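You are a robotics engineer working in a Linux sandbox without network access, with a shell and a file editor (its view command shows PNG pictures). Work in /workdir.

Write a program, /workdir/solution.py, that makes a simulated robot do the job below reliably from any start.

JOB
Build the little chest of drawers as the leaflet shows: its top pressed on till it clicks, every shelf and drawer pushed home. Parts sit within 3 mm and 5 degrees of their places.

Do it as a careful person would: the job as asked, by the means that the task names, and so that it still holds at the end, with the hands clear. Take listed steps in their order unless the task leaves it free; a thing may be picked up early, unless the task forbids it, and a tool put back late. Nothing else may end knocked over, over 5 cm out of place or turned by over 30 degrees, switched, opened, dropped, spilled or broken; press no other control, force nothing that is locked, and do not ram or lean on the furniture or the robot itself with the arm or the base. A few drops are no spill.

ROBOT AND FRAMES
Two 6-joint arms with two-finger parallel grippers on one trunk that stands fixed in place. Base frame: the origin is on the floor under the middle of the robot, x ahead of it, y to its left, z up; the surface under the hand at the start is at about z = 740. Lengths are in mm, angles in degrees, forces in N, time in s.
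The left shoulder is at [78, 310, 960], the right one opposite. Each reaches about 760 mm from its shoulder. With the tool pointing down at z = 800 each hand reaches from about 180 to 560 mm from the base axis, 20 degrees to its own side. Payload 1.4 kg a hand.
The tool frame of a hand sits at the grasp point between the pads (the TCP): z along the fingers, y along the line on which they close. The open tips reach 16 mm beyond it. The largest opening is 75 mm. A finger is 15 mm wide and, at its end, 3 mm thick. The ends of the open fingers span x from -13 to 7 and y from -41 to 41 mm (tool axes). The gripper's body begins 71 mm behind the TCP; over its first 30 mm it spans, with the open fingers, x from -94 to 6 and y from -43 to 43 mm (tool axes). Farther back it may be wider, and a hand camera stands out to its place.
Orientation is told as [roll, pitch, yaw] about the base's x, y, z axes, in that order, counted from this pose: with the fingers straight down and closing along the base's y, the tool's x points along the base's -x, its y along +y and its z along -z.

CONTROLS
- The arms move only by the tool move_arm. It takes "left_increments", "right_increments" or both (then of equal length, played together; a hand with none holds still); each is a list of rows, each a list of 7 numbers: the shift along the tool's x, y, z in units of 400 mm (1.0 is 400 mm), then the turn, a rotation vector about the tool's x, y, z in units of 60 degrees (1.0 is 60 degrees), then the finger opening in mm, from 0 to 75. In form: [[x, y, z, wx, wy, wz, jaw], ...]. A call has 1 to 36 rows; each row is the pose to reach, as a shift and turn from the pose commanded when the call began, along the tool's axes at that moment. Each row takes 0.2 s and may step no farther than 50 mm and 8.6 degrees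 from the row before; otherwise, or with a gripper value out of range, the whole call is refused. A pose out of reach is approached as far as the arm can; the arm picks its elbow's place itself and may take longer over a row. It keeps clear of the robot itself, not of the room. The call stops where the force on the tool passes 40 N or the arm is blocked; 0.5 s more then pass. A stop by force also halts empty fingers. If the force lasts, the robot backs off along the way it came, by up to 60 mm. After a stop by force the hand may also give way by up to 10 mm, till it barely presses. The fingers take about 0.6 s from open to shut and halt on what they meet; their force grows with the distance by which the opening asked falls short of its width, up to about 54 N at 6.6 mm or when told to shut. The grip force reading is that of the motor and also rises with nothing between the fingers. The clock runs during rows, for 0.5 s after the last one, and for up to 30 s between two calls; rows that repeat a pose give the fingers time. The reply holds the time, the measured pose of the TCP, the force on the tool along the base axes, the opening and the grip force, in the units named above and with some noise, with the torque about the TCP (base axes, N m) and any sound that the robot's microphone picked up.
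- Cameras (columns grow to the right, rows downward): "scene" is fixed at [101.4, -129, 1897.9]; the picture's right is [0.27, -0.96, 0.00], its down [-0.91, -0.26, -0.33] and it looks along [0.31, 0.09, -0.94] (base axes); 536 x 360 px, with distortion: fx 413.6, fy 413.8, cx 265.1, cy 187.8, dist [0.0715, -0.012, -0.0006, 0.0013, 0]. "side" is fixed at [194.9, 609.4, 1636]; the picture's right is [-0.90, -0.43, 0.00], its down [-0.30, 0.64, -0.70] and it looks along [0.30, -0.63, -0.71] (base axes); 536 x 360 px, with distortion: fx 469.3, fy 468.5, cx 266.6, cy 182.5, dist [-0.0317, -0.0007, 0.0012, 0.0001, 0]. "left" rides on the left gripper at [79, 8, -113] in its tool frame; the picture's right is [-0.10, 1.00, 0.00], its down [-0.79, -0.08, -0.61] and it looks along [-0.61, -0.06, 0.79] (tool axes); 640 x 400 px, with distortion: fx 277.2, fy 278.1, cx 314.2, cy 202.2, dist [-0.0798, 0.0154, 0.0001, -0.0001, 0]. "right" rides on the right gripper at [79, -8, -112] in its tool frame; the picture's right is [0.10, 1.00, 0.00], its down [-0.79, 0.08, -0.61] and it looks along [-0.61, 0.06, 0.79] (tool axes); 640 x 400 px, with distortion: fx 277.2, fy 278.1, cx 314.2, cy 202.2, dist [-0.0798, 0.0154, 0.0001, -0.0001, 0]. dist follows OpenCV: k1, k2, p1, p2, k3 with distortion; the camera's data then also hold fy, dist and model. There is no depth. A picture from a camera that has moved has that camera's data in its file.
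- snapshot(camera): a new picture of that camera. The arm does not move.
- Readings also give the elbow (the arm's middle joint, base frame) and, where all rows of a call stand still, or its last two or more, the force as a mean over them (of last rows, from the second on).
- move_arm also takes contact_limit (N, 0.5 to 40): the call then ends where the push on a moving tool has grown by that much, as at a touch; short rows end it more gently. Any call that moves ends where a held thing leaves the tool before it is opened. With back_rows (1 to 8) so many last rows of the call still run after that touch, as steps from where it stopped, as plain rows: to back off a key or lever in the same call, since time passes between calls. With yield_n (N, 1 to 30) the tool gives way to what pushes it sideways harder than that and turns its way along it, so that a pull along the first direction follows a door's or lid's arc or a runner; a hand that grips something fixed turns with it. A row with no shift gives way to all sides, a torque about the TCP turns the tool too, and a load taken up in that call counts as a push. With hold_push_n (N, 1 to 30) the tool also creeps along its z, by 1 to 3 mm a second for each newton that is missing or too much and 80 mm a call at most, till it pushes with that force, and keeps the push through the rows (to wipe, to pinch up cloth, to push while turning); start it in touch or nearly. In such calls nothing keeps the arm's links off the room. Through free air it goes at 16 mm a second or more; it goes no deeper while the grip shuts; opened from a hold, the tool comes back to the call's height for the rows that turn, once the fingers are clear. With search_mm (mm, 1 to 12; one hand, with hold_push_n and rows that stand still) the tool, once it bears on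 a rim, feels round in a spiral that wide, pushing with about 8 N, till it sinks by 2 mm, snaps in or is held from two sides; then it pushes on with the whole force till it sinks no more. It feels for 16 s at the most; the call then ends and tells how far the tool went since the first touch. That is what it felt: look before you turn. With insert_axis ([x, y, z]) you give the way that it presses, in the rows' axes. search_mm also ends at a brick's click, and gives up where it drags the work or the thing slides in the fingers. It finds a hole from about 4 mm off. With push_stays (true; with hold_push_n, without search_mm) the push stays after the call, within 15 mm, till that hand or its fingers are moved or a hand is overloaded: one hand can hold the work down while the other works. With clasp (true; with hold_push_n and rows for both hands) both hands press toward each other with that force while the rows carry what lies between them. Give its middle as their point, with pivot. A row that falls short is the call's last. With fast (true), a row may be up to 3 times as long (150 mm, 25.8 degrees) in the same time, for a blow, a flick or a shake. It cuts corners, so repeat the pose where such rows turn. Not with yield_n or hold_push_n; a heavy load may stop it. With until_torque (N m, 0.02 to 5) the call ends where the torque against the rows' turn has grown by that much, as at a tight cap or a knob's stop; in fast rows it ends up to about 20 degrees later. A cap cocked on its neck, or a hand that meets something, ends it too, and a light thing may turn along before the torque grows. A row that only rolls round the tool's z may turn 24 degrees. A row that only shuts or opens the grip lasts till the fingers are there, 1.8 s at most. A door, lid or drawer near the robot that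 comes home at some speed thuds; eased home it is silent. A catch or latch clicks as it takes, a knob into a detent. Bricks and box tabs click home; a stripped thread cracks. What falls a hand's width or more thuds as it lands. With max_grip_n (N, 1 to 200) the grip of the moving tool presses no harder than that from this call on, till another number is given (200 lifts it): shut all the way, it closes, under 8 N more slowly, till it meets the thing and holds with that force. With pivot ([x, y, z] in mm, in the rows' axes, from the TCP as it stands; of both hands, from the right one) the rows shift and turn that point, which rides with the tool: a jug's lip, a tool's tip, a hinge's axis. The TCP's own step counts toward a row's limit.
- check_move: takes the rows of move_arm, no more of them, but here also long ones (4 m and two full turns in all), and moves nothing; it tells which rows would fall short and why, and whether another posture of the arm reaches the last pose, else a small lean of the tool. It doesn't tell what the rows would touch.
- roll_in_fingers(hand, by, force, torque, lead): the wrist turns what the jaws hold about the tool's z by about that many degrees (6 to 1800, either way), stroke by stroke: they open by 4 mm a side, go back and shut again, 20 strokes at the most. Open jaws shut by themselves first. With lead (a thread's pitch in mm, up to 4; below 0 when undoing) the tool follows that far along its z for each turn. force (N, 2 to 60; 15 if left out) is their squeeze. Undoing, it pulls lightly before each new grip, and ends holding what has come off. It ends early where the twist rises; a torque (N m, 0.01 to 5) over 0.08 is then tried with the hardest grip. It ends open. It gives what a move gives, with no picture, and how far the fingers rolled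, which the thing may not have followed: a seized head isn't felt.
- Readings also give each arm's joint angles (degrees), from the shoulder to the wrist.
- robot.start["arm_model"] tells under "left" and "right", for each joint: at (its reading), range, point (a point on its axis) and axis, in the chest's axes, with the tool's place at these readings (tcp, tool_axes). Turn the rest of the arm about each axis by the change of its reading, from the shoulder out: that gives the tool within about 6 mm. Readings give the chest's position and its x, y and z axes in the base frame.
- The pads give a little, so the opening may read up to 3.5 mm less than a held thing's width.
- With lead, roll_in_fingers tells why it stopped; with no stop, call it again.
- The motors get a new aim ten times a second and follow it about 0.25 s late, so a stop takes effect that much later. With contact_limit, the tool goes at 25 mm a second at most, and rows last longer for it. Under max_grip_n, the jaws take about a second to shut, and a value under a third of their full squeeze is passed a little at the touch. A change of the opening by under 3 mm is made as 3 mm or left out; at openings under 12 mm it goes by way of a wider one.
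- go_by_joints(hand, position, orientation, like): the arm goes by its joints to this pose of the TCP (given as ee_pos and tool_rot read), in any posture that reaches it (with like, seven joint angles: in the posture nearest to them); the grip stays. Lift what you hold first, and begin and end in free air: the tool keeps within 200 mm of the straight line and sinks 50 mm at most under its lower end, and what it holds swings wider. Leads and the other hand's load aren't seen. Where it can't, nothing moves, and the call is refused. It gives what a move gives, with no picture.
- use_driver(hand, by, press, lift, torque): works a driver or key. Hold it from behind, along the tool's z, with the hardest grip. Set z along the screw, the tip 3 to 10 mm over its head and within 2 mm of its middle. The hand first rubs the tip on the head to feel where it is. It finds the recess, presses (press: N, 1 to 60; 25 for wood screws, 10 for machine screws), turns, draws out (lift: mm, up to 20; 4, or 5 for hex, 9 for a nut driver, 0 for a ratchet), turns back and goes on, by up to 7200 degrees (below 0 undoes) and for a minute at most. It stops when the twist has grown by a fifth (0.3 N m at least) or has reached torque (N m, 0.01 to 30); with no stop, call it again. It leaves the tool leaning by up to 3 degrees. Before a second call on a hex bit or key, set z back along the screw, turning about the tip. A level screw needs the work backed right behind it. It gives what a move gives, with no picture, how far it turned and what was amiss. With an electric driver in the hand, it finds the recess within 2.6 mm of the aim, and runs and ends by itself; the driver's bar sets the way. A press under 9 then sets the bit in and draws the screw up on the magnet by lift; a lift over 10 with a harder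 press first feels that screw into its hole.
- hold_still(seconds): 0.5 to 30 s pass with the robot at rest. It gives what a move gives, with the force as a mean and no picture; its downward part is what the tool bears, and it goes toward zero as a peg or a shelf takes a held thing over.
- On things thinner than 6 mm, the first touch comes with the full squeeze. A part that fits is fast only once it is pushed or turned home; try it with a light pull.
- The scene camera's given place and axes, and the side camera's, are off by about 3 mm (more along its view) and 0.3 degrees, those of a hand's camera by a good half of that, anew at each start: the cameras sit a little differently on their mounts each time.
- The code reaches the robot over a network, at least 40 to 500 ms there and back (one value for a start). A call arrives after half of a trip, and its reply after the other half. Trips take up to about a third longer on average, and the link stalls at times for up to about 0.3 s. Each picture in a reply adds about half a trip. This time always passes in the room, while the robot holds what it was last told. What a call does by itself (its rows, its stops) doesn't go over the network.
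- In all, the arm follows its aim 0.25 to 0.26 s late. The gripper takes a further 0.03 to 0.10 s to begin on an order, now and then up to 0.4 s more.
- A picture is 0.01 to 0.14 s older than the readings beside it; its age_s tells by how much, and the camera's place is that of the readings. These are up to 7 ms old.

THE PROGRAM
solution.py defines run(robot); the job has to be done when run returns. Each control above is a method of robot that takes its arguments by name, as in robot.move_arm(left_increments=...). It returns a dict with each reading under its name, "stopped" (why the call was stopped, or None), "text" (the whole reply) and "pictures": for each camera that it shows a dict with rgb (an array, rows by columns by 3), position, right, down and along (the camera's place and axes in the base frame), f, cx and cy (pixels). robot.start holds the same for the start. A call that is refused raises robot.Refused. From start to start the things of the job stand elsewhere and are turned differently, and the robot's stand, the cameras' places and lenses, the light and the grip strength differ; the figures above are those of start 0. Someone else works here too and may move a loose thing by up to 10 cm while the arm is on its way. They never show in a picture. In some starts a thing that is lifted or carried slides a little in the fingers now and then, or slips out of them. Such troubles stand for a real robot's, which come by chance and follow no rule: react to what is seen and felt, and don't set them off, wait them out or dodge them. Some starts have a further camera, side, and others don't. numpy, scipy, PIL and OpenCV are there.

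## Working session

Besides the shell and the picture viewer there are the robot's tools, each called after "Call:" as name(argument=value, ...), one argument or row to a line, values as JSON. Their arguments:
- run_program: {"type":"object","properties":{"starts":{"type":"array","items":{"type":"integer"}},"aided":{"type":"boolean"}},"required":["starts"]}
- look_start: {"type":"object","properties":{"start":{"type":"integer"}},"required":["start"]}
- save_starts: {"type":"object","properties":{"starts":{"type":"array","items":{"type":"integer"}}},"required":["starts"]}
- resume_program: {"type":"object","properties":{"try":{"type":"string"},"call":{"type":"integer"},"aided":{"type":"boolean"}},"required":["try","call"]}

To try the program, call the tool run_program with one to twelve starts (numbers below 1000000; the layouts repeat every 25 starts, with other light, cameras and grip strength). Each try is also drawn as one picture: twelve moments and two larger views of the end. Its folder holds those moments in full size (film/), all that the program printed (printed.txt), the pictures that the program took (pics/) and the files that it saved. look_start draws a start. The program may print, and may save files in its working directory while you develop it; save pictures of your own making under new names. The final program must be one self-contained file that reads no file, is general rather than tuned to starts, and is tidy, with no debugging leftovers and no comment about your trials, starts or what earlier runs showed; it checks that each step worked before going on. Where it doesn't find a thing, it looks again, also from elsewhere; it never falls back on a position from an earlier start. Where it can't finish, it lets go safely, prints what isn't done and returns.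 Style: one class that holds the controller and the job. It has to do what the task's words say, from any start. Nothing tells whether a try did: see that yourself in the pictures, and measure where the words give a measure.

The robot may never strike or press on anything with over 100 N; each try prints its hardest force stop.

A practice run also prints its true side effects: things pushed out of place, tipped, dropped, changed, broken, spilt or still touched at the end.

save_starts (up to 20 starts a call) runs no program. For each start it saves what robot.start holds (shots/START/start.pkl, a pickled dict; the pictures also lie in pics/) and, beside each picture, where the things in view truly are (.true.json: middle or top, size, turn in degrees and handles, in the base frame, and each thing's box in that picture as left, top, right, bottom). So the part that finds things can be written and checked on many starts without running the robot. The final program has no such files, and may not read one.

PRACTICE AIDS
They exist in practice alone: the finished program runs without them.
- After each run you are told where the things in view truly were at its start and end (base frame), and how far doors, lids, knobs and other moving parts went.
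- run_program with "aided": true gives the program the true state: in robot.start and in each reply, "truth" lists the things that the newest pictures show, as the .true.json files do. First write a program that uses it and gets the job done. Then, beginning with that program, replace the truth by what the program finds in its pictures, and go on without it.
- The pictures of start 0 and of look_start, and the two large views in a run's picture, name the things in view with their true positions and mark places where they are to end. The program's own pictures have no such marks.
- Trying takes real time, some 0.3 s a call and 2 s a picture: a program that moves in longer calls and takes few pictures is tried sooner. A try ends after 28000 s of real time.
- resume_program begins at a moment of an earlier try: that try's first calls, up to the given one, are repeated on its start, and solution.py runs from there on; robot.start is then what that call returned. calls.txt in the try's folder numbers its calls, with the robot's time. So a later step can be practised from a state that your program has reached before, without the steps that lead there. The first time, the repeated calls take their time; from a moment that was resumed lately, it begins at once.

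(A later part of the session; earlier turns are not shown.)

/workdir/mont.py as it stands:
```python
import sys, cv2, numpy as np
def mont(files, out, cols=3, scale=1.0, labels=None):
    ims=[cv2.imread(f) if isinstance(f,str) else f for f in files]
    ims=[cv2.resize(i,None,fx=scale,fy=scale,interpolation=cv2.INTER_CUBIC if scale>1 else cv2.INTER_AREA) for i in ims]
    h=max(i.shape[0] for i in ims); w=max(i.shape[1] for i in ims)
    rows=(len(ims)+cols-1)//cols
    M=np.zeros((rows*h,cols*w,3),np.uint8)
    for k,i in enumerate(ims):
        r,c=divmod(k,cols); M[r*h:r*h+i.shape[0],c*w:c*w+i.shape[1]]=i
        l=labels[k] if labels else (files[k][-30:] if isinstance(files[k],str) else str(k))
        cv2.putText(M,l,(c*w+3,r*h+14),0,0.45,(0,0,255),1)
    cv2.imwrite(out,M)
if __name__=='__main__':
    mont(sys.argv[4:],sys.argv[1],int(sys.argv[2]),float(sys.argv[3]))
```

```bash
cd /workdir && cat s/f_hands.py
```

```text
    # ------------------------------------------------------------ finding

    def merit(self, arm, tools, points, room, ignore=(), give=0):
        """Up to 15: how easily the arm reaches each pose while these points of the tool keep their room."""
        tools = np.array(tools)
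        merits = np.minimum(self.reach_margin(arm, tools), 15)
        open_ones = merits > 0
        merits[open_ones] = np.minimum(merits[open_ones], 15 * self.clearance(points, tools[open_ones], ignore, give) / room)
        return merits

    def choose(self, merits):
        """The first option that serves well enough; after a mishap the best one, and after more any good one."""
        chance = self.random.uniform(.5 if self.mishaps > 1 else 1, 1, len(merits))
        return np.argmax(np.minimum(merits, 15 if self.mishaps else 8) * chance)

    def watch(self, arm, frame, yaws, leans=(42, 32, 22), distances=(290, 350)):
        """Looks at a frame's origin from the first of these sides that suits, if any does, and gives the view."""
        tools = np.array([frame @ tool_at(0, 0, 0, yaw, lean) @ at(*-(EYE + distance * GAZE))
                          for yaw, lean, distance in product(yaws, leans, distances)])
        merits = np.minimum(self.merit(arm, tools, hand_points(75), 30), self.arm_gap(arm, self.solve(arm, tools)[0]) / 3)
        if merits.max() > 3 and not arm.load:
            self.travel(arm, tools[np.minimum(merits, 8).argmax()], 75)
            return self.look(arm)
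        return None

    def scan(self):
        """Looks for the lost things with the fixed camera."""
        for arm in self.arms:
            self.park(arm)
        view = self.snapshot("scene")
        self.fit(view, self.tracked())
        self.search_all(view)
        return view

    def hunt(self, thing):
        """Looks from several sides around the place where a thing was last known, and finds it in any pose."""
        last, fallen = thing.local, thing.fallen
        centre = apply(last, middle(thing.kind))[:2] + self.random.normal(0, 15 * self.mishaps, 2)
        views, looker = [self.with_clues(self.scan(), thing)], None
        for arm in self.arms:
            self.park(self.other(arm))
            for yaws in ((30, 15, 45), (-75, -90, -60), (-20, -35, -5)):
                view = self.watch(arm, at(*centre, BOARD_TOP + 20), np.multiply(yaws, arm.side), (15, 0, 30), (250, 300))
                if view and view.trusted and not thing.known and not self.search(view, thing):
                    views, looker = views + [self.with_clues(view, thing)], arm
            if len(views) > 3 or thing.known:
                break
        if not looker or thing.known:
            return
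        thing.fallen = False
        self.put(thing, None, self.fallen_pose(thing, views, centre), 2, 2)
        self.park(self.other(looker))
        self.watch(looker, at(*apply(thing.local, middle(thing.kind))), np.multiply((-20, 10, -50, 40), looker.side),
                   (20, 5, 35), (210, 260, 310))
        if thing.support < .4:
            thing.known, thing.fallen, thing.local = False, fallen, last

    def locate(self, thing):
        """Looks for a lost thing with the fixed camera, around its last place, and then all over the board."""
        if not (thing.known or thing.fallen):
            self.scan()
        if not thing.known and seen_before(thing) and len(self.family(thing)) == 1:
            self.hunt(thing)
        for arm in (self.right, self.left):
            for spot in TOURS[arm.hand]:
                goal = self.board.local @ tool_at(*spot)
                if not (thing.known or thing.fallen or arm.load) and self.merit(arm, [goal], hand_points(75), 40)[0] > 8:
                    self.park(self.other(arm))
                    self.travel(arm, goal)
                    self.search_all(self.look(arm))
        if not thing.known:
            raise RuntimeError(f"the {thing.kind} is not to be found")

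    def face(self, thing, yaw):
        """Of the ways to regard a symmetric thing, takes one that is right side up and near a heading."""
        self.locate(thing)
        centre = at(*middle(thing.kind))
        ways = thing.local @ centre @ FLIPS[:4 if thing.kind in ("shelf", "back") else 2] @ inv(centre)
        best = np.argmax(2 * ways[:, 2, 2] + ways[:, :3, 0] @ at(yaw=yaw)[:3, 0])
        if best and not thing.parent:
            self.put(thing, None, ways[best], 1, 1)

    # ------------------------------------------------------------ taking and leaving

    def grip_merits(self, arm, thing, choices, frame, targets=()):
        """How well each grip serves for taking a thing at a pose and for bringing it to its targets."""
        tools, merits = np.array([grip.tool for grip in choices]), np.full(len(choices), 15.)
        skipped = self.family(self.board)[1:] if thing.parent is self.board else [thing]
        for opening, way in product({grip.opening for grip in choices}, (0, 45)):
            these = np.array([grip.opening == opening for grip in choices]) & (merits > 0)
            if these.any():
                poses = backed_off(thing.kind, frame @ tools[these], way)
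                merits[these] = np.minimum(merits[these], self.merit(arm, poses, hand_points(opening), 6, skipped, 5))
        for target in targets:
            merits = np.minimum(merits, self.reach_margin(arm, target @ tools))
        return np.minimum(merits, 15 * np.array([grip.worth for grip in choices]))

    def confirm(self, arm, thing):
        """Looks whether a thing is still where it was."""
        before = self.place(thing)
        self.look(arm)
        if not thing.known or max(apart(before, self.place(thing))) > 15:
            thing.fallen = not thing.known and self.mishaps > 0
            raise RuntimeError(f"the {thing.kind} is not where it was")

    @staticmethod
    def check_grip(thing, before, leeway=(10, 7)):
        if holder(thing) and (np.array(apart(before, thing.local)) > leeway).any():
            raise RuntimeError(f"the {thing.kind} has slid in the fingers")

    def square(self, arm):
        """The pads centre what hangs freely between them and turn it square; in their plane it stays as it is."""
        error = inv(arm.grip) @ inv(self.place(arm.load)) @ self.tool(arm)
        squared = twisted(np.r_[error[:3, 3], rotvec(error[:3, :3])] * (1, 0, 1, 0, 1, 0))
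        self.put(arm.load, arm, inv(arm.grip @ squared), .6, .4)
        self.let_move(arm.load, 1.1, 1.2)

    def grasp(self, arm, thing, grip):
        """Closes the fingers on a thing."""
        self.park(self.other(arm))
        self.travel(arm, backed_off(thing.kind, self.place(thing) @ grip.tool, 60), grip.opening)
        self.confirm(arm, thing)
        self.work_with(arm, np.zeros(3))
        self.settle(arm, backed_off(thing.kind, self.place(thing) @ grip.tool, 32), 2.5, 1)
        self.confirm(arm, thing)
        self.settle(arm, self.place(thing) @ grip.tool, 1.8, 2)
        self.set_jaw(arm, 0, 6)
        if abs(arm.gap + 1 - grip.width) > 3.5 or arm.gap < 1.2:
            self.set_jaw(arm, grip.opening)
            self.let_move(thing, 3, 3)
            raise RuntimeError(f"the fingers missed the {thing.kind}")
        arm.load, arm.grip, arm.opening, arm.width = thing, grip.tool, grip.opening, arm.gap
        self.square(arm)

    def carry(self, arm, *frames, **manner):
        """Moves the held thing in straight lines through these poses."""
        self.move(arm, *[frame @ inv(arm.load.local) for frame in frames], **manner)

    def lift(self, arm, thing, grip):
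        self.grasp(arm, thing, grip)
        rise, step = (35, 35) if thing.kind in FACE_HEIGHT else (45, 12)
        self.carry(arm, at(z=rise) @ self.place(thing), step=step)

    def release(self, arm, parent=None, opening=None):
        thing = arm.load
        arm.load, arm.lead = None, np.zeros(6)
        self.put(thing, parent, inv(self.place(parent)) @ self.place(thing), 1.5, 1.5)
        self.follow(arm, [arm.joints] * 2, (0, 0))
        self.set_jaw(arm, opening or arm.opening)

    def set_down(self, arm, frame):
        thing, grip = arm.load, inv(arm.load.local)
        above = at(z=6 if thing.kind in FACE_HEIGHT else 26) @ frame
        self.travel(arm, at(z=19) @ above @ grip)
        if thing.known:
            self.confirm(arm, thing)
            self.work_with(arm, np.zeros(3))
            self.settle(arm, above @ inv(thing.local), 2.5, 2)
        self.carry(arm, at(z=-3) @ frame, step=5)
        self.release(arm, opening=None if thing.known else 75)
        self.move(arm, backed_off(thing.kind, self.tool(arm), 50), step=20)
        self.look(arm)

    def free_stages(self, thing):
        """The free places for gripping a thing anew, and their worth: most where the hand that fits it gets at it."""
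        hand, choices = FITTING_GRIPS[thing.kind]
        stages = self.board.local @ np.array(STAGES[thing.kind])
        stages = stages[self.clearance(SKINS[thing.kind], stages, [thing, self.board, *self.shelves * (thing is self.top)]) > 8]
        merits = [self.grip_merits(self.arms[HANDS.index(hand)], thing, choices, stage).max() for stage in stages]
        return stages, np.where(np.array(merits) > 6, 1, .3)

    def resting_places(self, arm):
        """The stages, and spare places for the held thing as it hangs, with their merits."""
        thing = arm.load
        stages, worths = self.free_stages(thing)
        rest = RESTS[np.argmax(RESTS[:, 2, :3] @ self.place(thing)[2, :3])]
        rest = at(z=-apply(rest, thing.shape.corners)[:, 2].min()) @ rest
        racked = [other for other in self.things if other.parent is self.board and thing.kind in RACK_SLOTS]
        spare = self.board.local @ np.array(SPARE_PLACES) @ rest
        spare = spare[self.clearance(SKINS[thing.kind], at(z=4) @ spare, give=5) > 8]
        frames = np.concatenate([stages, spare])
        tools = frames @ inv(thing.local)
        merits = np.minimum(*[self.merit(arm, at(z=rise) @ tools, hand_points(arm.opening), 6, racked, 5) for rise in (3, 25)])
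        return frames, np.minimum(merits, 10) * np.r_[worths, np.full(len(spare), .1)]

    def lay_aside(self, arm, least=0):
        """Sets the held thing down on the best place in reach, and tells whether there was one of that merit."""
        frames, merits = self.resting_places(arm)
        if merits.max(initial=0) > least:
            self.park(self.other(arm))
            self.set_down(arm, frames[self.choose(np.where(merits > least, merits / 1.25, 0))])
        elif not least:
            raise RuntimeError(f"there is no room to lay the {arm.load.kind} down")
        return not arm.load

    def pick_up(self, thing):
        """Lifts a thing with either hand, by a grip with which it can be staged or passed on if there is one."""
        hand, fitting = FITTING_GRIPS[thing.kind]
        stages, worths = self.free_stages(thing)
        options = []
        for choices in (MOVING_GRIPS.get(thing.kind), all_grips(thing.kind)):
            for arm in self.arms * bool(choices):
                merits = np.minimum(self.grip_merits(arm, thing, choices, self.place(thing)), 10)
                for number in np.argsort(-merits, kind="stable")[:min((merits > 0).sum(), 60)]:
                    grip, future = choices[number], [2]
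                    if thing.kind not in FACE_HEIGHT:
                        future += [10 * (arm.hand != hand and hands_apart(grip.tool, grip.opening, fitting[0]) > 2)]
                    elif len(stages):
                        future += list(np.minimum(self.reach_margin(arm, at(z=15) @ stages @ grip.tool), 10) * worths)
                    options.append((min(merits[number], max(future)) + .05 * merits[number], arm, grip))
            if max([option[0] for option in options], default=0) > 3 and self.mishaps < 3:
                break
        if not options:
            raise RuntimeError(f"no hand can get at the {thing.kind}")
        _, arm, grip = options[self.choose(np.array([option[0] for option in options]) * .75)]
        self.lift(arm, thing, grip)

    def hand_over(self, giver):
        """Passes the held thing to the other hand, by a grip that is as near as may be to the one for fitting it."""
        thing, taker, held = giver.load, self.other(giver), inv(giver.load.local)
        hand, fitting = FITTING_GRIPS[thing.kind]
        choices = [grip for grip in fitting * (taker.hand == hand) if hands_apart(held, giver.opening, grip) > 2]
        if not choices:
            spare = [grip for grip in all_grips(thing.kind) if hands_apart(held, giver.opening, grip) > 4]
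            worths = [grip.worth + (hands_apart(grip.tool, grip.opening, fitting[0]) > 3) * (thing.kind not in FACE_HEIGHT)
                      + .3 * self.random.random() for grip in spare]
            choices = [spare[number] for number in np.argsort(worths)[::-1][:8]]
        frames = jostled(np.array([at(330, 0, 890)] * 1500), 25, 150, self.random) @ at(*-middle(thing.kind))
        frames[0] = at(330, 0, 870)
        giving = self.merit(giver, frames @ held, self.moving_points(giver), 40)
        frames, giving = frames[giving > 3], giving[giving > 3]
        if not (choices and len(frames)):
            raise RuntimeError(f"the {thing.kind} cannot be passed on")
        theirs, merits = self.arm_balls(giver, self.solve(giver, frames @ held)[0])[:, None, :6], []
        for grip in choices:
            ours = self.arm_balls(taker, self.solve(taker, frames @ grip.tool)[0])[:, :6, None]
            merits.append(np.min([giving, (np.linalg.norm(ours - theirs, axis=-1).min((1, 2)) - 90) / 3,
                                  *[self.merit(taker, frames @ grip.tool @ at(z=-way), PALM_SKIN[::4], 40) for way in (0, 60)],
                                  self.reach_margin(giver, frames @ held @ at(z=-70)) + 3], 0))
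        number, best = np.divmod(self.choose(np.ravel(merits)), len(frames))
        if merits[number][best] < 1:
            raise RuntimeError(f"the {thing.kind} cannot be passed on")
        self.park(taker)
        self.travel(giver, frames[best] @ held)
        grip = thing.local
        self.watch(taker, at(*apply(self.place(thing), middle(thing.kind)), heading(self.tool(giver))),
                   (90, -90, 70, -70, 110, -110, 50, -50, 130, -130), (50, 35, 15))
        self.check_grip(thing, grip)
        self.grasp(taker, thing, choices[number])
        giver.load = None
        self.set_jaw(giver, min(giver.opening + 10, 75))
        self.move(giver, self.tool(giver) @ at(z=-70))
        self.look(giver)

    def free_hands(self, thing):
        """Lays down whatever else the hands hold, and the thing too if it is not known how it hangs."""
        for arm in self.arms:
            if arm.load and not (arm.load is thing and thing.known):
                self.lay_aside(arm)

    def serves(self, arm, choices, targets):
        """Whether the hand holds its load by about one of these grips, and has the reach and room for its targets."""
        tool = inv(arm.load.local)
        distance, angle = min((apart(tool, grip.tool) for grip in choices), key=sum)
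        tools = np.array(targets) @ tool
        roomy = self.clearance(hand_points(arm.opening), tools).min() > 4 or (distance < 8 and angle < 8)
        return distance < 70 and angle < 32 and roomy and self.reach_margin(arm, tools).min() > 0

    def obtain(self, thing, targets):
        """Gets a part into the hand that fits it, by a grip that serves for that, and gives that arm."""
        hand, choices = FITTING_GRIPS[thing.kind]
        arm, stale = self.arms[HANDS.index(hand)], self.mishaps in (2, 4)
        self.free_hands(thing)
        for _ in range(9):
            if arm.load and not stale and self.serves(arm, choices, targets):
                return arm
            stale = False
            if holder(thing):
                if not (thing.kind in FACE_HEIGHT and self.lay_aside(holder(thing), 2)):
                    self.hand_over(holder(thing))
                continue
            self.locate(thing)
            if thing.kind in FACING:
                self.face(thing, FACING[thing.kind])
            merits = self.grip_merits(arm, thing, choices, self.place(thing), targets)
            if merits.max() > 3:
                self.lift(arm, thing, choices[self.choose(merits)])
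            else:
                self.pick_up(thing)
        raise RuntimeError(f"the {thing.kind} cannot be gripped for fitting")

    # ------------------------------------------------------------ fitting

    def chest(self):
        if not self.plinth.known:
            raise RuntimeError("the chest is not where it was")
        return self.plinth.local

    def offset(self, thing, seat, point=(0, 0, 0)):
        """How far a point of a thing is from its place, along the axes of its seat in the chest."""
        return apply(inv(self.chest() @ seat) @ self.place(thing), point) - point

    def look_both(self, arm, thing):
        """Looks with both hands, and gives the share of a thing's edges that fit."""
        marks, grip = [], thing.local
        for looker in (arm, self.other(arm)):
            self.look(looker)
            marks.append((thing.shown, thing.shown * thing.support))
        self.check_grip(thing, grip, (25, 20))
        shown, fitting = np.sum(marks, 0)
        return (fitting + 3) / (shown + 6)

    def feed(self, arm, seat, stops, sway=(0, 0, 0, 0), force=(0, 0, 0), grip=None):
        """Leads a thing, trembling and swaying, through stops: a pose in its seat's frame and the rows to it.

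        The grip is the tool's pose as seen from the thing; it is needed for one that is only pushed.
        """
        last, frames = stops[0][0], []
        for stop, rows in stops:
            frames += [between(last, stop, k / rows) for k in range(1, rows + 1)]
            last = stop
        waves = np.sin(np.outer(np.arange(len(frames)), 2 * np.pi / np.array([5, 7, 5, 12]))) * sway
        frames = [at(*wave) @ frame for wave, frame in zip(waves, frames)] + frames[-1:] * 3
        path = self.joint_path(arm, self.chest() @ seat @ np.array(frames) @ (inv(arm.load.local) if grip is None else grip))
        self.follow(arm, path, np.r_[np.full(len(waves), 2.1), 1.4, .9, 0],
                    np.outer(np.r_[np.linspace(0, 1, len(waves)), 1, .5, 0], force))
        self.let_move(self.plinth, .7, .4)
        if arm.load and not arm.load.guided:
            self.let_move(arm.load, .7, 1)

    def align(self, arm, seat, tip, within):
        """Brings the tip of the held thing to its place at a seat, going by the cameras."""
        for attempt in range(5):
            self.settle(arm, self.chest() @ seat @ inv(arm.load.local), np.min(within), 2 if attempt else 1)
            self.look_both(arm, arm.load)
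            if np.linalg.norm(self.offset(arm.load, seat, tip) / within) < 1:
                break

    def try_entry(self, arm, seat, plan, scatter):
        """Lines the held thing up, feeds it in and tells whether it went."""
        aim = seat @ at(*np.cross(plan.way, self.random.normal(0, scatter, 3)) + 1.5 * scatter * plan.way)
        self.align(arm, aim @ plan.stops[0][0], plan.tips[0], plan.within)
        self.feed(arm, aim, plan.stops, plan.sway)
        self.look_both(arm, arm.load)
        return (np.abs(self.offset(arm.load, seat @ plan.goal, plan.tips)) < plan.fits).all()

    def feed_on(self, arm, seat, plan):
        """Feeds the held thing deeper, as far as the hand has room, and tells whether it followed."""
        stops = np.array([at(*plan.way * way) @ plan.goal for way in np.arange(0, -plan.way @ plan.goal[:3, 3], 3)])
        room = self.clearance(hand_points(arm.opening), self.chest() @ seat @ stops @ inv(arm.load.local))
        count = max((np.minimum.accumulate(room) > 5).sum(), 1)
        arm.load.guided = True
        self.feed(arm, seat, [(plan.goal, 1), (stops[count - 1], count)], plan.wiggle)
        self.look_both(arm, arm.load)
        return self.offset(arm.load, seat @ stops[count - 1], plan.tips[0]) @ plan.way > -8

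    def withdraw(self, arm, seat, plan):
        """Draws the held thing straight out of its seat."""
        depth, clear = self.offset(arm.load, seat) @ plan.way, plan.stops[0][0][:3, 3] @ plan.way - 3
        rows = int(abs(depth - clear) / 5) + 4
        arm.load.guided = False
        self.feed(arm, seat, [(at(*plan.way * depth), 1), (at(*plan.way * clear), rows)])
        self.square(arm)

    def insert(self, arm, seat, plan, watched, yaws):
        """Brings the held thing into its seat while the other hand watches a point of the chest."""
        thing = arm.load
        self.park(self.other(arm))
        grip = thing.local
        self.travel(arm, self.chest() @ seat @ at(*plan.standoff) @ plan.stops[0][0] @ inv(grip))
        self.look(arm)
        self.watch(self.other(arm), self.chest() @ at(*watched), yaws)
        self.check_grip(thing, grip)
        self.work_with(arm, apply(thing.local, plan.tips[0]), self.chest()[:3, :3] @ plan.way)
        for attempt in range(6):
            if self.try_entry(arm, seat, plan, min(.3 * attempt, 1)) and (not plan.wiggle or self.feed_on(arm, seat, plan)):
                return
            self.withdraw(arm, seat, plan)
        raise RuntimeError(f"the {thing.kind} does not go in")

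    def verify(self, arm, thing, seat, tolerance):
        """Looks whether a part that was let go has come to sit in its place."""
        results = []
        for local in (seat, thing.local):
            self.put(thing, self.plinth, local, (1.2, 1.2, 2), 1)
            results.append((self.look_both(arm, thing), self.belief()))
            if results[-1][0] > .55:
                break
        support, belief = max(results, key=lambda result: result[0])
        self.restore(belief)
        if support < .3:
            self.put(thing, None, self.place(thing), 3, 3)
            self.look_both(arm, thing)
        if support < .3 or (np.abs(self.offset(thing, seat, thing.shape.corners)) > tolerance).any():
            raise RuntimeError(f"the {thing.kind} does not sit in its place")
        self.put(thing, self.plinth, seat, .4, .3)

    def press(self, arm, force):
        """Builds up a force where the hand stands, and eases it off again. The arm's guard may end this early."""
        shares = np.r_[np.linspace(0, 1, int(np.linalg.norm(force) / 3) + 3), 1, 1]
        try:
            self.follow(arm, [arm.joints] * len(shares), np.ones(len(shares)), np.outer(shares, force))
            self.follow(arm, [arm.joints] * len(shares), np.zeros(len(shares)), np.outer(shares[::-1], force))
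        except RuntimeError:
            if not arm.load:
                raise

    def touched_depth(self, arm, thing, seat):
        """Where a shelf or drawer is if the fingertips touch its front, counted from its seat."""
        edge = apply(inv(self.chest() @ seat) @ self.tool(arm), FINGER_EDGE)
        return edge[(edge[:, 2] > 0) & (edge[:, 2] < thing.shape.high[2]), 0].max(initial=-200) + thing.shape.high[0]

    def push_home(self, thing, seat):
        """Pushes with the fingertips in short, rising strokes: pressed down, the part would jam and shove the chest."""
        arm, tool, depth = self.left, pusher(thing.kind, seat), self.offset(thing, seat)[0]
        self.travel(arm, self.chest() @ seat @ at(depth - 28) @ tool, 32)
        self.work_with(arm, np.zeros(3), self.chest()[:3, 0])
        self.look(arm)
        self.settle(arm, self.chest() @ seat @ at(depth - 9, 0, -1) @ tool, 2, 2)
        rise = 0
        for _ in range(14):
            before, aim = depth, depth + 20 if depth < -16 else 6
            self.feed(arm, seat, [(inv(self.chest() @ seat) @ self.tool(arm) @ inv(tool), 1), (at(depth - 6, 0, -1), 5),
                                  (at(aim, 0, 1.5 + rise - depth / 16), 9)], grip=tool)
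            self.put(thing, self.plinth, seat @ at(max(depth, self.touched_depth(arm, thing, seat))), (1.5, .6, .6), .5)
            self.let_move(self.plinth, 1, .5)
            self.look(self.right)
            depth = max(depth, self.touched_depth(arm, thing, seat))
            if aim == 6 and depth > (.5 if depth > before + 1 else -2):
                break
            rise = min(rise + 3, 6) if depth < before + 6 and aim < 6 else 0
        self.put(thing, self.plinth, seat @ at(min(depth, 1)), (1, .4, .4), .3)
        self.move(arm, self.chest() @ seat @ at(min(depth, 0) - 45) @ tool, step=20)
        self.let_move(self.plinth, 1.5, .7)
        if self.look_both(arm, thing) < .25 or depth < -2:
            raise RuntimeError(f"the {thing.kind} is not home")
```

```bash
cd /workdir && cat s/e_paths.py s/g_job.py s/h_run.py
```

```text
    # ------------------------------------------------------------ free paths

    def other(self, arm):
        return self.right if arm is self.left else self.left

    def moving_points(self, arm, jaw=None):
        """Points of the hand and of what it holds, in the tool's frame."""
        points = hand_points(arm.gap if jaw is None else jaw)
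        if arm.load:
            points = np.vstack([points, apply(arm.load.local, SKINS[arm.load.kind])])
        return points

    def room(self, world, ignore=(), give=0, most=40):
        """For each row of points, how near it comes to the room and to the parts as last seen.

        The table and the board count as so many mm farther off as give says.
        """
        nearest = np.minimum(world[..., 2] - (BOARD_TOP - 9) + give, most)
        skipped = [*ignore, self.left.load, self.right.load]
        solids = [(thing.shape, self.place(thing), give * (thing is self.board))
                  for thing in self.things if not any(thing is other for other in skipped)]
        for shape, frame, extra in solids + [(SURROUNDINGS, self.board.local, 0)] * self.board.known:
            local = apply(inv(frame), world)
            close = ((local > shape.low - most) & (local < shape.high + most)).all(-1)
            nearest[close] = np.minimum(nearest[close], outside(shape, local[close]) + extra)
        return nearest.min(1)

    def clearance(self, points, tools, ignore=(), give=0):
        """For each tool pose, the room around these points of the tool."""
        if len(tools) > 60:
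            return np.concatenate([self.clearance(points, half, ignore, give) for half in np.array_split(tools, 2)])
        return self.room(np.einsum("nij,pj->npi", tools[:, :3, :3], points) + tools[:, None, :3, 3], ignore, give)

    def wrist_gap(self, arm, joints):
        """For each row of joint angles, the room around the wrist's motors."""
        return self.room(apply(base_error(arm), forward(arm, joints)[1][:, 3:5]), most=80) - 40

    def arm_balls(self, arm, joints):
        """Centres of balls of about 45 mm radius that cover an arm from its elbow on, and its load."""
        tools, points, _ = forward(arm, joints)
        hand = np.array([[-44, 0, -160], [-65, 0, -100], [-15, 0, -100], [55, 0, -112], [-20, 0, -35], [-55, 0, -60.]])
        if arm.load:
            corners = apply(arm.load.local, box(*np.c_[arm.load.shape.low, arm.load.shape.high].ravel()))
            hand = np.vstack([hand, (corners + load_middle(arm)) / 2])
        hand = np.einsum("...ij,pj->...pi", tools[..., :3, :3], hand) + tools[..., None, :3, 3]
        links = [points[..., 2, :] * (1 - s) + points[..., 3, :] * s for s in (0, .25, .5, .75, 1)] + [points[..., 4, :]]
        return np.concatenate([np.stack(links, -2), hand], -2)

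    def arm_gap(self, arm, joints):
        """For each row of joint angles, the gap to the other arm."""
        theirs = self.arm_balls(self.other(arm), self.other(arm).joints)
        return np.linalg.norm(self.arm_balls(arm, joints)[:, :, None] - theirs, axis=-1).min((1, 2)) - 90

    def raised(self, arm, tool, rise):
        """The pose lifted, and drawn toward the shoulder as far as it must be to stay in reach."""
        inward = unit(arm.lines[0, :2, 0] - tool[:2, 3])
        options = [at(*way * inward, rise) @ tool @ at(pitch=-lean) for lean in (0, 15) for way in range(0, 200, 20)]
        return options[np.argmax(np.minimum(self.reach_margin(arm, options), 2))]

    def freedom(self, arm, joints, points):
        """For each row of joint angles, the tool's place and its room to all that it might hit."""
        tools = base_error(arm) @ forward(arm, joints + joint_errors(arm, joints[len(joints) // 2]))[0]
        return tools[:, :3, 3], np.min([self.clearance(points, tools), self.wrist_gap(arm, joints),
                                        self.arm_gap(arm, joints), body_gap(arm, joints) + 15], 0)

    def route(self, arm, goal, points):
        """The corners of a short free way through joint space, from a road map that is checked as needed."""
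        lifted = [self.raised(arm, tool, rise) for tool in (self.tool(arm), goal) for rise in (30, 70, 120, 180, 250)]
        nodes = np.vstack([arm.joints, self.solve(arm, [goal])[0], self.solve(arm, lifted)[0]])
        detours = nodes[0] + self.random.random((150, 1)) * (nodes[1] - nodes[0])
        detours = np.clip(detours + self.random.normal((0, -20, 0, 0, 0, 0), 20, (150, 6)) * DEG, *arm.limits * .97)
        places, free = self.freedom(arm, detours, points)
        nodes = np.vstack([nodes, detours[(free > 35) & (places[:, 2] < 1150) & (places[:, 0] > 170)][:40]])
        ends, end_rooms = map(np.concatenate, zip(*[self.freedom(arm, nodes[k:k + 1], points) for k in (0, 1)]))
        lengths = np.linalg.norm((nodes[:, None] - nodes) * (1, 1, 1, .6, .6, .4), axis=2) + .1
        rooms = np.full(lengths.shape, np.inf)
        for margin in (25, 14, 6):
            while True:
                before = dijkstra(lengths * (rooms >= margin), indices=0, return_predecessors=True)[1]
                chain = [1]
                while chain[0] > 0:
                    chain.insert(0, before[chain[0]])
                if chain[0] < 0:
                    break
                unchecked = [(a, b) for a, b in zip(chain, chain[1:]) if rooms[a, b] == np.inf]
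                if not unchecked:
                    return nodes[chain]
                a, b = unchecked[0]
                places, free = self.freedom(arm, np.linspace(nodes[a], nodes[b], int(lengths[a, b] * 30) + 2), points)
                needed = (end_rooms - 3 + .08 * np.linalg.norm(places[:, None] - ends, axis=2)).min(1)
                rooms[a, b] = rooms[b, a] = np.where(free < needed, free, 40).min()
        raise RuntimeError(f"the {arm.hand} arm finds no free way")

    def travel(self, arm, goal, jaw=None):
        """Goes by the joints to a pose, around whatever is in the way."""
        if self.reach_margin(arm, [goal])[0] < -5:
            raise RuntimeError(f"a pose is out of the {arm.hand} arm's reach")
        self.get_in_step(arm)
        corners, path = self.route(arm, goal, self.moving_points(arm, max(arm.gap, jaw or 0))), []
        for a, b in zip(corners, corners[1:]):
            path += [a + (b - a) * share for share in eased(int(np.abs(b - a).max() / (4.5 * DEG)) + 1)]
        arm.jaw, arm.haven = arm.jaw if jaw is None else float(jaw), None
        self.follow(arm, path + path[-1:])
        if apart(self.tool(arm), goal)[0] > 30:
            raise RuntimeError(f"something holds the {arm.hand} arm up")
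        arm.haven = goal
        self.get_in_step(arm)

    def park(self, arm):
        goal = tool_at(170, arm.side * 460, 1010, arm.side * 20, 5)
        if not arm.load and apart(self.tool(arm), goal)[0] > 40:
            self.travel(arm, goal)

    def survey(self):
        """Finds the parts, then shows them to each hand's camera from several sides to learn the arms' errors."""
        for arm in self.arms:
            self.park(arm)
        self.find_board()
        for arm in self.arms:
            trusted = 0
            for spot in TOURS[arm.hand]:
                goal = self.board.local @ tool_at(*spot)
                if self.reach_margin(arm, [goal])[0] > 3:
                    self.travel(arm, goal)
                    view = self.look(arm)
                    trusted += view.trusted
                    if view.trusted and trusted > 2:
                        self.search_all(view)
            self.park(arm)
            if trusted < 3:
                raise RuntimeError(f"the {arm.hand} hand's camera does not make out the parts")


    # ------------------------------------------------------------ the job

    def stash_top(self):
        """Lays the top on the shelves, where the right hand reaches it. That makes room for the chest."""
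        top = self.top
        self.free_hands(top)
        for _ in range(5):
            if not holder(top):
                self.face(top, -90)
                self.pick_up(top)
            if self.lay_aside(holder(top), 2):
                return
            self.hand_over(holder(top))
        raise RuntimeError("the top does not get out of the way")

    def choose_site(self):
        """A place for the chest that is clear of the other parts and that both arms can work at."""
        sites = np.array([self.board.local @ at(u, v, 0, yaw)
                          for yaw in (-45, -40, -50, -35) for u in (64, 76, 86) for v in range(150, -40, -10)])
        rim = SKINS["plinth"][SKINS["plinth"][:, 2] == PLINTH_HEIGHT]
        merits = 1.5 * self.clearance(rim, sites, [self.plinth])
        for hand, poses in WORK_POSES.items():
            for tool in poses:
                merits = np.minimum(merits, self.reach_margin(self.arms[HANDS.index(hand)], sites @ tool))
        return sites[merits.argmax()]

    def place_plinth(self):
        arm, plinth, site = self.right, self.plinth, self.choose_site()
        if not arm.load:
            self.face(plinth, heading(site))
            merits = self.grip_merits(arm, plinth, PLINTH_GRIPS, plinth.local, [site])
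            if merits.max() < 0:
                raise RuntimeError("the right hand cannot get at the plinth")
            self.grasp(arm, plinth, PLINTH_GRIPS[self.choose(merits)])
        shifted = pose(self.place(plinth)[:3, :3], site[:3, 3])
        self.carry(arm, at(z=5) @ self.place(plinth), at(z=5) @ shifted, at(z=5) @ site, step=20)
        self.carry(arm, at(z=-3) @ site)
        self.release(arm, opening=58)
        self.put(plinth, None, at(*plinth.local[:2, 3], BOARD_TOP, heading(plinth.local)), .4, .15)
        self.let_move(plinth, 2.5, 2.5)
        self.move(arm, at(z=50) @ self.tool(arm), step=20)
        self.look(arm)
        distance, angle = apart(plinth.local, site)
        if not plinth.known or distance > 12 or angle > 6:
            raise RuntimeError("the plinth did not get to its place")

    def stand_upright(self, upright, seat):
        arm = self.obtain(upright, [self.chest() @ seat @ at(z=z) for z in (0, 60)])
        self.insert(arm, seat, UPRIGHT_ENTRY, apply(seat, (0, 0, 96)), (90, 75, 60, 105))
        for force in (2, 3, 4, 5):
            self.feed(arm, seat, [(at(-1, 0, 6), 1), (at(), 4), (at(), 6)], (1, 1, 0, 1.5), (0, 0, -force))
            self.look_both(arm, upright)
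            if self.offset(upright, seat)[2] < 4:
                break
        self.release(arm, self.plinth)
        self.move(arm, self.tool(arm) @ at(z=-50), step=20)
        self.verify(arm, upright, seat, (5, 5, 3))

    def fit_back(self, back, seat):
        if back.parent is self.plinth:
            self.grasp(self.right, back, BACK_GRIPS[0])
            self.withdraw(self.right, seat, BACK_ENTRY)
        arm = self.obtain(back, [self.chest() @ seat @ at(z=22) @ BACK_ENTRY.stops[0][0]])
        arm.opening = 22
        self.insert(arm, seat, BACK_ENTRY, (61, 0, 160), (0, -15, 15, -30))
        self.release(arm, self.plinth)
        self.move(arm, self.tool(arm) @ at(z=-50), step=20)
        self.verify(arm, back, seat, (5, 5, 8))

    def fit_top(self):
        arm, top, seat = self.right, self.top, TOP_SEAT
        if not self.clicked():
            if top.parent is self.plinth:
                self.put(top, None, self.place(top), 3, 3)
            self.obtain(top, [self.chest() @ at(z=25) @ seat])
            self.insert(arm, seat, TOP_ENTRY, (0, 0, 150), (0, -15, 15, -30))
            for force in range(18, 40, 3):
                if not self.clicked():
                    self.press(arm, (0, 0, -force))
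            if not self.clicked():
                raise RuntimeError("the top does not click")
        if arm.load:
            self.release(arm, self.plinth)
            self.move(arm, self.tool(arm) @ at(z=-50), step=20)
        self.verify(arm, top, seat, 6)

    def clicked(self):
        """Whether the top has snapped on, and not popped off since."""
        return self.heard.rfind("snap") > self.heard.rfind("pop")

    def slide_in(self, thing, seat):
        """Feeds a shelf or drawer in as far as the hand has room, and pushes it home."""
        arm = self.left
        if thing.parent is not self.plinth:
            self.obtain(thing, [self.chest() @ seat @ at(x) for x in (-160, -60)])
            plan = SHELF_ENTRY if thing.kind == "shelf" else DRAWER_ENTRIES[thing.colour]
            self.insert(arm, seat, plan, apply(seat, (-85, 0, 15)), (90, 75, 60, 105))
            self.release(arm, self.plinth)
            self.put(thing, self.plinth, seat @ at(self.offset(thing, seat)[0]), (2, .5, .6), .6)
            self.move(arm, at(*self.chest()[:3, :3] @ (-65, 0, 5)) @ self.tool(arm), step=20)
            if self.look_both(arm, thing) < .25:
                self.put(thing, None, self.place(thing), 3, 3)
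                self.look_both(arm, thing)
                raise RuntimeError(f"the {thing.kind} did not stay in")
        else:
            self.watch(self.right, self.chest() @ seat @ at(-85, 0, 15), (90, 75, 60, 105))
        self.push_home(thing, seat)

    def inspect(self, seats):
        """Looks from both sides whether the shelves and drawers have stayed home, and pushes those that have not."""
        for thing, seat in seats:
            self.put(thing, self.plinth, seat, (1.1, .3, .3), .2)
        doubted = set(range(len(seats)))
        for arm, yaws in ((self.left, (-25, -15, -35, 0)), (self.right, (45, 55, 35, 65))):
            self.park(self.other(arm))
            self.watch(arm, self.chest() @ at(-60, 0, 90), yaws, (45, 35, 25), (200, 240, 280))
            doubted &= {number for number, (thing, _) in enumerate(seats) if thing.support < .35}
        for number, (thing, seat) in enumerate(seats):
            if self.offset(thing, seat)[0] < -1.5 or (number in doubted and thing.kind == "drawer"):
                self.put(thing, self.plinth, seat @ at(-5), (2, .3, .3), .2)
                self.slide_in(thing, seat)

    def steps(self):
        """The leaflet's steps, each as a name, a method and its arguments."""
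        yield "look the parts over", self.survey
        yield "lay the top aside", self.stash_top
        yield "set the plinth", self.place_plinth
        for upright, y in zip(self.uprights, (-PITCH, 0, PITCH)):
            yield f"stand the {upright.kind}", self.stand_upright, upright, at(0, y, PLINTH_HEIGHT)
        yield "slide the back down", self.fit_back, self.back, BACK_SEAT
        yield "press the top on", self.fit_top
        self.shelves.sort(key=lambda shelf: shelf.local[1, 3])
        seats = [(shelf, at(0, y, PLINTH_HEIGHT + z + .5)) for shelf, (z, y) in zip(self.shelves, product(GROOVES, (-33, 33)))]
        seats += [(drawer, at(0, y, PLINTH_HEIGHT + DRAWER_FLOORS[drawer.colour] + .4))
                  for drawer, y in zip(self.drawers, (-33, 33) * 3)]
        for thing, seat in seats:
            yield f"slide a {thing.colour} {thing.kind} in", self.slide_in, thing, seat
        yield "check the chest", self.inspect, seats

    def recover(self):
        """Draws the hands back into free air after a mishap."""
        for arm in self.arms:
            try:
                if self.clearance(self.moving_points(arm), self.tool(arm)[None])[0] < 10:
                    self.move(arm, at(z=30) @ self.tool(arm) if arm.haven is None else arm.haven, step=20)
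            except RuntimeError as trouble:
                print(f"While backing off, {trouble}.")
            self.get_in_step(arm)

    def take_stock(self):
        """Finds what has been lost from sight, so that it is not run into."""
        for arm in self.arms:
            if arm.load and not arm.load.known:
                self.lay_aside(arm)
        for thing in self.things:
            if thing.fallen or self.mishaps == 2:
                self.locate(thing)
        if not all(thing.known for thing in self.things):
            self.scan()
        self.locate(self.plinth)

    def attempt(self, name, step, *arguments):
        for self.mishaps in range(8):
            try:
                if self.board.known:
                    self.take_stock()
                if "pop" in self.heard and not self.clicked():
                    self.fit_top()
                step(*arguments)
                return True
            except (RuntimeError, ValueError) as trouble:
                print(f"While trying to {name}, {trouble}.")
                self.recover()
        return False

    def let_go(self, arm):
        """Puts down what a hand still holds and takes the hand away."""
        if arm.load:
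            self.lay_aside(arm)
        self.park(arm)

    def build(self):
        for name, *step in self.steps():
            if not self.attempt(name, *step):
                print(f"Not done: {name}, and all that follows.")
                break
        for arm in self.arms * 3:
            try:
                self.let_go(arm)
            except RuntimeError as trouble:
                print(f"While clearing the {arm.hand} hand, {trouble}.")
                self.recover()


def run(robot):
    ChestBuilder(robot).build()
```

```bash
cd /workdir && cat off.py ed.py view.py; cat dev.py | head -120; ls shots | tr '\n' ' '; ls runs | tail -12; ls runs/030_start2072 | head -20
```

```text
import os; os.environ['OMP_NUM_THREADS']=os.environ['OPENBLAS_NUM_THREADS']='1'
import sys,pickle,time,json,glob; sys.path.insert(0,'/workdir')
from core import *
from mont import mont
cv2.setNumThreads(1)
np.set_printoptions(precision=2,suppress=True,linewidth=170)
class Fake:
    Refused=KeyError
    def __init__(s,start): s.start=start; s.pic=None
    def snapshot(s,camera): return {'pictures':{camera:s.pic or s.start['pictures'][camera]}}
def overlay(b,view,scale=1.5,crop=None,lines=True):
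    im=cv2.resize((view.rgb[:,:,::-1]*255).astype(np.uint8),None,fx=scale,fy=scale,interpolation=cv2.INTER_CUBIC)
    if lines:
      m=b.stretches(view,[t for t in b.things if t.known])
      for o,uv in zip(m.owner,m.uv):
        p,q=(((uv+.5)*scale-.5)*16).round().astype(int); cv2.line(im,tuple(p),tuple(q),[(0,255,0),(255,0,255),(255,255,0)][o%3],1,cv2.LINE_AA,4)
    if view.name!='scene': im=im[::-1,::-1].copy()
    return im if crop is None else im[int(crop[1]*scale):int(crop[3]*scale),int(crop[0]*scale):int(crop[2]*scale)].copy()
def sub(f,*pairs):
    p='/workdir/'+f; t=open(p).read()
    for a,b in zip(pairs[::2],pairs[1::2]):
        assert t.count(a)==1,(f,t.count(a),a); t=t.replace(a,b)
    open(p,'w').write(t)
def method(f,name,new):
    """replace a whole method (or add when name starts with + : before that method)"""
    import re
    p='/workdir/'+f; t=open(p).read(); add=name[0]=='+'; name=name.lstrip('+')
    m=re.search(r'(    @staticmethod\n)?    def '+name+r'\(.*?(?=\n    def |\n    @|\n    # ---|\n\n\ndef |\Z)',t,re.S); assert m,name
    t=t[:m.start()]+(new.strip('\n')+'\n' if new.strip() else '')+('\n'+t[m.start():] if add else t[m.end()+(0 if new.strip() else 1):])
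    open(p,'w').write(t)
from off import *
from PIL import Image
def states(run):
    f=open(glob.glob(f'runs/{run}*')[0]+'/states.pkl','rb'); R=[]
    while True:
        try: R.append(pickle.load(f))
        except EOFError: return R
def load(run,call,when='after',R=None):
    d=glob.glob(f'runs/{run}*')[0]; R=R or states(run); k=[i for i,s in enumerate(R) if s['call']==call][-1]; s=R[k]
    b=ChestBuilder.__new__(ChestBuilder); b.__dict__.update(pickle.loads(s[when]))
    for t in b.things: t.shape=SHAPES[t.kind]
    fs=[x for x in sorted(glob.glob(f"{d}/pics/*_{s['cam']}.json"),key=lambda x:int(os.path.basename(x).split('_')[0])) if '/000_' not in x]
    same=lambda m:np.allclose(m['position'],s['meta']['position'],atol=1e-3) and np.allclose(m['along'],s['meta']['along'],atol=1e-5) and abs(m.get('age_s',0)-s['meta'].get('age_s',0))<1e-6
    f=[min((x for x in fs if same(json.load(open(x)))),key=lambda x:abs(int(os.path.basename(x).split('_')[0])-1.15*call))[:-4]+'png']
    pic=dict(s['meta'],rgb=np.array(Image.open(f[0]).convert('RGB')))
    b.robot=Fake(None); b.robot.pic=pic
    return b,make_view(s['cam'],pic),s
if __name__=='__main__':
    # view.py run cols scale call[b|a|n] ...   (b before, a after, n no lines; 'all' draws lost things too)
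    run,cols,scale=sys.argv[1],int(sys.argv[2]),float(sys.argv[3]); R=states(run); ims=[]; crop=None; L=[]
    for c in sys.argv[4:]:
        if ',' in c: crop=[int(x) for x in c.split(',')]; continue
        m=c[-1] if c[-1] in 'abn' else 'a'; b,v,s=load(run,int(c.rstrip('abn')),'before' if m=='b' else 'after',R)
        ims.append(overlay(b,v,scale,crop,m!='n')); L.append(c)
    mont(ims,'tmp/a.png',cols,labels=L)


import pickle, time, traceback, copy
RESUME = None


class Spy:
    def __init__(s, robot):
        s.r = robot; s.start = robot.start; s.Refused = robot.Refused; s.calls = 0; s.last = robot.start; s.truth = robot.start.get('truth'); s.wait = 0
    def __getattr__(s, name):
        def call(**k):
            t = time.time(); s.calls += 1
            r = getattr(s.r, name)(**k); s.wait += time.time() - t
            if name == 'snapshot':
                s.truth = r.get('truth'); s.meta = {a: b for a, b in r['pictures'][k['camera']].items() if a != 'rgb'}
            else: s.last = r
            return r
        return call


def nm(b, t):
    return t.kind[:5].strip() + (t.colour[0] + str(b.drawers.index(t) % 2) if t.kind == 'drawer' else str([x is t for x in b.shelves].index(True)) if t.kind == 'shelf' else '') if t.kind != 'drawer' else t.colour[0] + str([x is t for x in b.drawers].index(True) % 2)


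class Dev(ChestBuilder):
    def __init__(s, robot):
        s.out = open('log.txt', 'w'); s.states = open('states.pkl', 'wb'); s.t0 = time.time()
        s.moves = open('moves.pkl', 'wb')
        if RESUME:
            s.robot = Spy(robot); s.unpack(open(RESUME, 'rb').read()); s.robot.calls = int(RESUME.split('_')[-1][:-4])
        else: super().__init__(Spy(robot))
    def say(s, *a):
        print('[%d]' % s.robot.calls, *[np.round(x, 1).tolist() if isinstance(x, np.ndarray) else '%.2f' % x if isinstance(x, float) else x for x in a], file=s.out, flush=True)
    def state(s): return {k: v for k, v in s.__dict__.items() if k not in ('robot', 'out', 'states', 'moves')}
    def pack(s):
        d = s.state()
        for t in s.things: t.shape = None
        raw = pickle.dumps(d)
        for t in s.things: t.shape = SHAPES[t.kind]
        return raw
    def unpack(s, raw):
        s.__dict__.update(pickle.loads(raw))
        pass
        for t in s.things: t.shape = SHAPES[t.kind]
    def snapshot(s, name):
        view = super().snapshot(name); s.before = None; raw = s.pack(); s.before = raw
        return view
    def dump(s, view):
        before, s.before = s.before, None
        pickle.dump(dict(call=s.robot.calls, cam=view.name, meta=s.robot.meta, before=before, after=s.pack(), truth=s.robot.truth), s.states); s.states.flush()
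    def look(s, arm, *a, **k):
        c0 = s.camera(arm.hand)[0]; t = time.process_time()
        view = super().look(arm, *a, **k); s.dump(view)
        s.say('look', arm.hand[0], '' if view.trusted else 'UNTRUSTED', 'cam moved %.1f %.2f' % apart(c0, s.camera(arm.hand)[0]), ' '.join('%s:%d/%.0f' % (nm(s, x), x.shown, 100 * x.support) for x in s.things if x.shown), 'lost:' + ','.join(nm(s, x) for x in s.things if not x.known), '%.1fs' % (time.process_time() - t))
        return view
    def find_board(s):
        try: super().find_board()
        finally:
            s.dump(SimpleNamespace(name='scene')); s.say('board', s.board.local[:2, 3], heading(s.board.local), 'lost:' + ','.join(nm(s, x) for x in s.things if not x.known))
    def search(s, view, thing, *a, **k):
        r = super().search(view, thing, *a, **k); s.say('search', nm(s, thing), r, s.place(thing)[:3, 3], heading(s.place(thing))); return r
    def send(s, arm, commands):
        try: super().send(arm, commands)
        finally: s.sent(arm, commands)
    def sent(s, arm, commands):
        L = s.robot.last
        pickle.dump(dict(call=s.robot.calls, hand=arm.hand, cmd=np.array(commands[-1]), q=arm.joints, f=L[arm.hand + '_ft_force'], t=L[arm.hand + '_ft_torque'], gap=arm.gap, grip=L[arm.hand + '_grip_force'], text=L['text']), s.moves); s.moves.flush()
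        if L['stopped']: s.say('STOPPED', arm.hand, L['stopped'])
        odd = [l for l in L['text'].split('\n') if not l.startswith(('clock', 'left_', 'right_', 'chest ', 'stops so far', 'left joints', 'right joints'))]
        if odd: s.say('TEXT', odd)
        if np.linalg.norm(L[arm.hand + '_ft_force']) > 20: s.say('FORCE', np.array(L[arm.hand + '_ft_force']))
    def settle(s, arm, goal, *a, **k):
        n = s.robot.calls; r = super().settle(arm, goal, *a, **k); T = s.tool(arm)
        s.say('settle', arm.hand[0], s.robot.calls - n, 'err', T[:3, 3] - goal[:3, 3], rotvec(T[:3, :3] @ goal[:3, :3].T) / DEG); return r
    def set_jaw(s, arm, jaw, *a, **k):
        super().set_jaw(arm, jaw, *a, **k); s.say('jaw', arm.hand[0], jaw, arm.gap, s.robot.last[arm.hand + '_grip_force'])
    def grasp(s, arm, thing, grip):
        s.say('grip', arm.hand[0], nm(s, thing), 'w', grip.width, grip.worth, grip.tool[:3, 3], grip.tool[:3, 2], 'at', s.place(thing)[:3, 3], heading(s.place(thing)), 'up', s.place(thing)[2, :3])
        super().grasp(arm, thing, grip)
    def slid_pose(s, thing, view):
        t = time.process_time(); r = super().slid_pose(thing, view); s.say('SLID?', nm(s, thing), '%.1f %.1f' % apart(r, s.place(thing)), '%.0fs' % (time.process_time() - t)); return r
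    def lift(s, arm, thing, grip):
        super().lift(arm, thing, grip)
        name = nm(s, thing); drops = getattr(s, 'drops', [])
        s.pending = None
        if name in drops: drops.remove(name); s.pending = thing
    def follow(s, arm, path, *a, **k):
        if getattr(s, 'pending', None) is not None and arm.load is s.pending:
            s.pending = None; n = int(s.random.integers(1, min(len(path), 9) + 1))
            super().follow(arm, path[:n]); load, arm.load = arm.load, None
            s.say('DROP', nm(s, load), s.place(load)[:3, 3], s.place(load)[2, :3])
            s.set_jaw(arm, min(arm.width + getattr(s, "wide", 12), 75), 4); arm.load = load; s.set_jaw(arm, 0, 6)
            raise RuntimeError('not dropped')
        super().follow(arm, path, *a, **k)
    def set_down(s, arm, frame):
        s.say('SETDOWN', arm.hand[0], nm(s, arm.load), (inv(s.board.local) @ frame)[:3, 3], heading(frame), frame[2, :3]); super().set_down(arm, frame)
    def hand_over(s, giver):
        t = time.process_time(); s.say('HANDOVER', giver.hand[0], nm(s, giver.load)); super().hand_over(giver); s.say('handed %.0fs' % (time.process_time() - t))
    def fallen_pose(s, thing, views, centre):
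        t = time.process_time()
        pickle.dump(dict(state=s.pack(), thing=[x is thing for x in s.things].index(True), centre=centre, truth=s.robot.truth,
                         views=[SimpleNamespace(**{k: v for k, v in w.__dict__.items() if k != 'channels'} | dict(rgb=(w.rgb * 255).astype(np.uint8), clues=w.clues.astype(np.float16))) for w in views]), open('hunt_%d.pkl' % s.robot.calls, 'wb'))
        r = super().fallen_pose(thing, views, centre)
        s.say('HUNT', nm(s, thing), len(views), apply(r, middle(thing.kind)), heading(r), 'up', r[2, :3] * 10, '%.0fs' % (time.process_time() - t)); return r
    def offset(s, thing, seat, point=(0, 0, 0)):
        r = super().offset(thing, seat, point); s.say('  offset', nm(s, thing), r if r.size < 7 else np.abs(r).max(0)); return r
    def attempt(s, name, step, *a):
        def logged(*a):
            try: step(*a)
            except RuntimeError as e: s.say('TROUBLE', name, e); raise
        s.say('STEP', name)
        import io, contextlib
        with contextlib.redirect_stdout(io.StringIO()): r = super().attempt(name, logged, *a)
        s.stepno = getattr(s, 'stepno', 0) + 1; s.checkpoint('s%d' % s.stepno); return r
    def steps(s):
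        if not RESUME: return super().steps()
        if s.stepno > 8:
            class Fixed(list):
                def sort(self, **k): pass
            order = s.shelves if getattr(s, 'sorted', 0) else sorted(s.shelves, key=lambda t: (t.parent is not s.plinth, round(t.local[2, 3] / 45) * (t.parent is s.plinth), t.local[1, 3]))
0 1 10 11 12 13 14 15 16 17 18 19 2 20 21 22 23 24 3 4 5 6 7 8 9 029_start2068
029_start2071
030_start2067
030_start2070
030_start2072
030_start2073
030_start2074
030_start2076
030_start2078
030_start2091
030_start2093
030_start2096
calls.txt
ck_end_127.pkl
ck_s1_35.pkl
ck_s2_50.pkl
ck_s3_63.pkl
ck_s4_126.pkl
film
film.png
log.txt
moves.pkl
pics
printed.txt
solution.py
states.pkl
```

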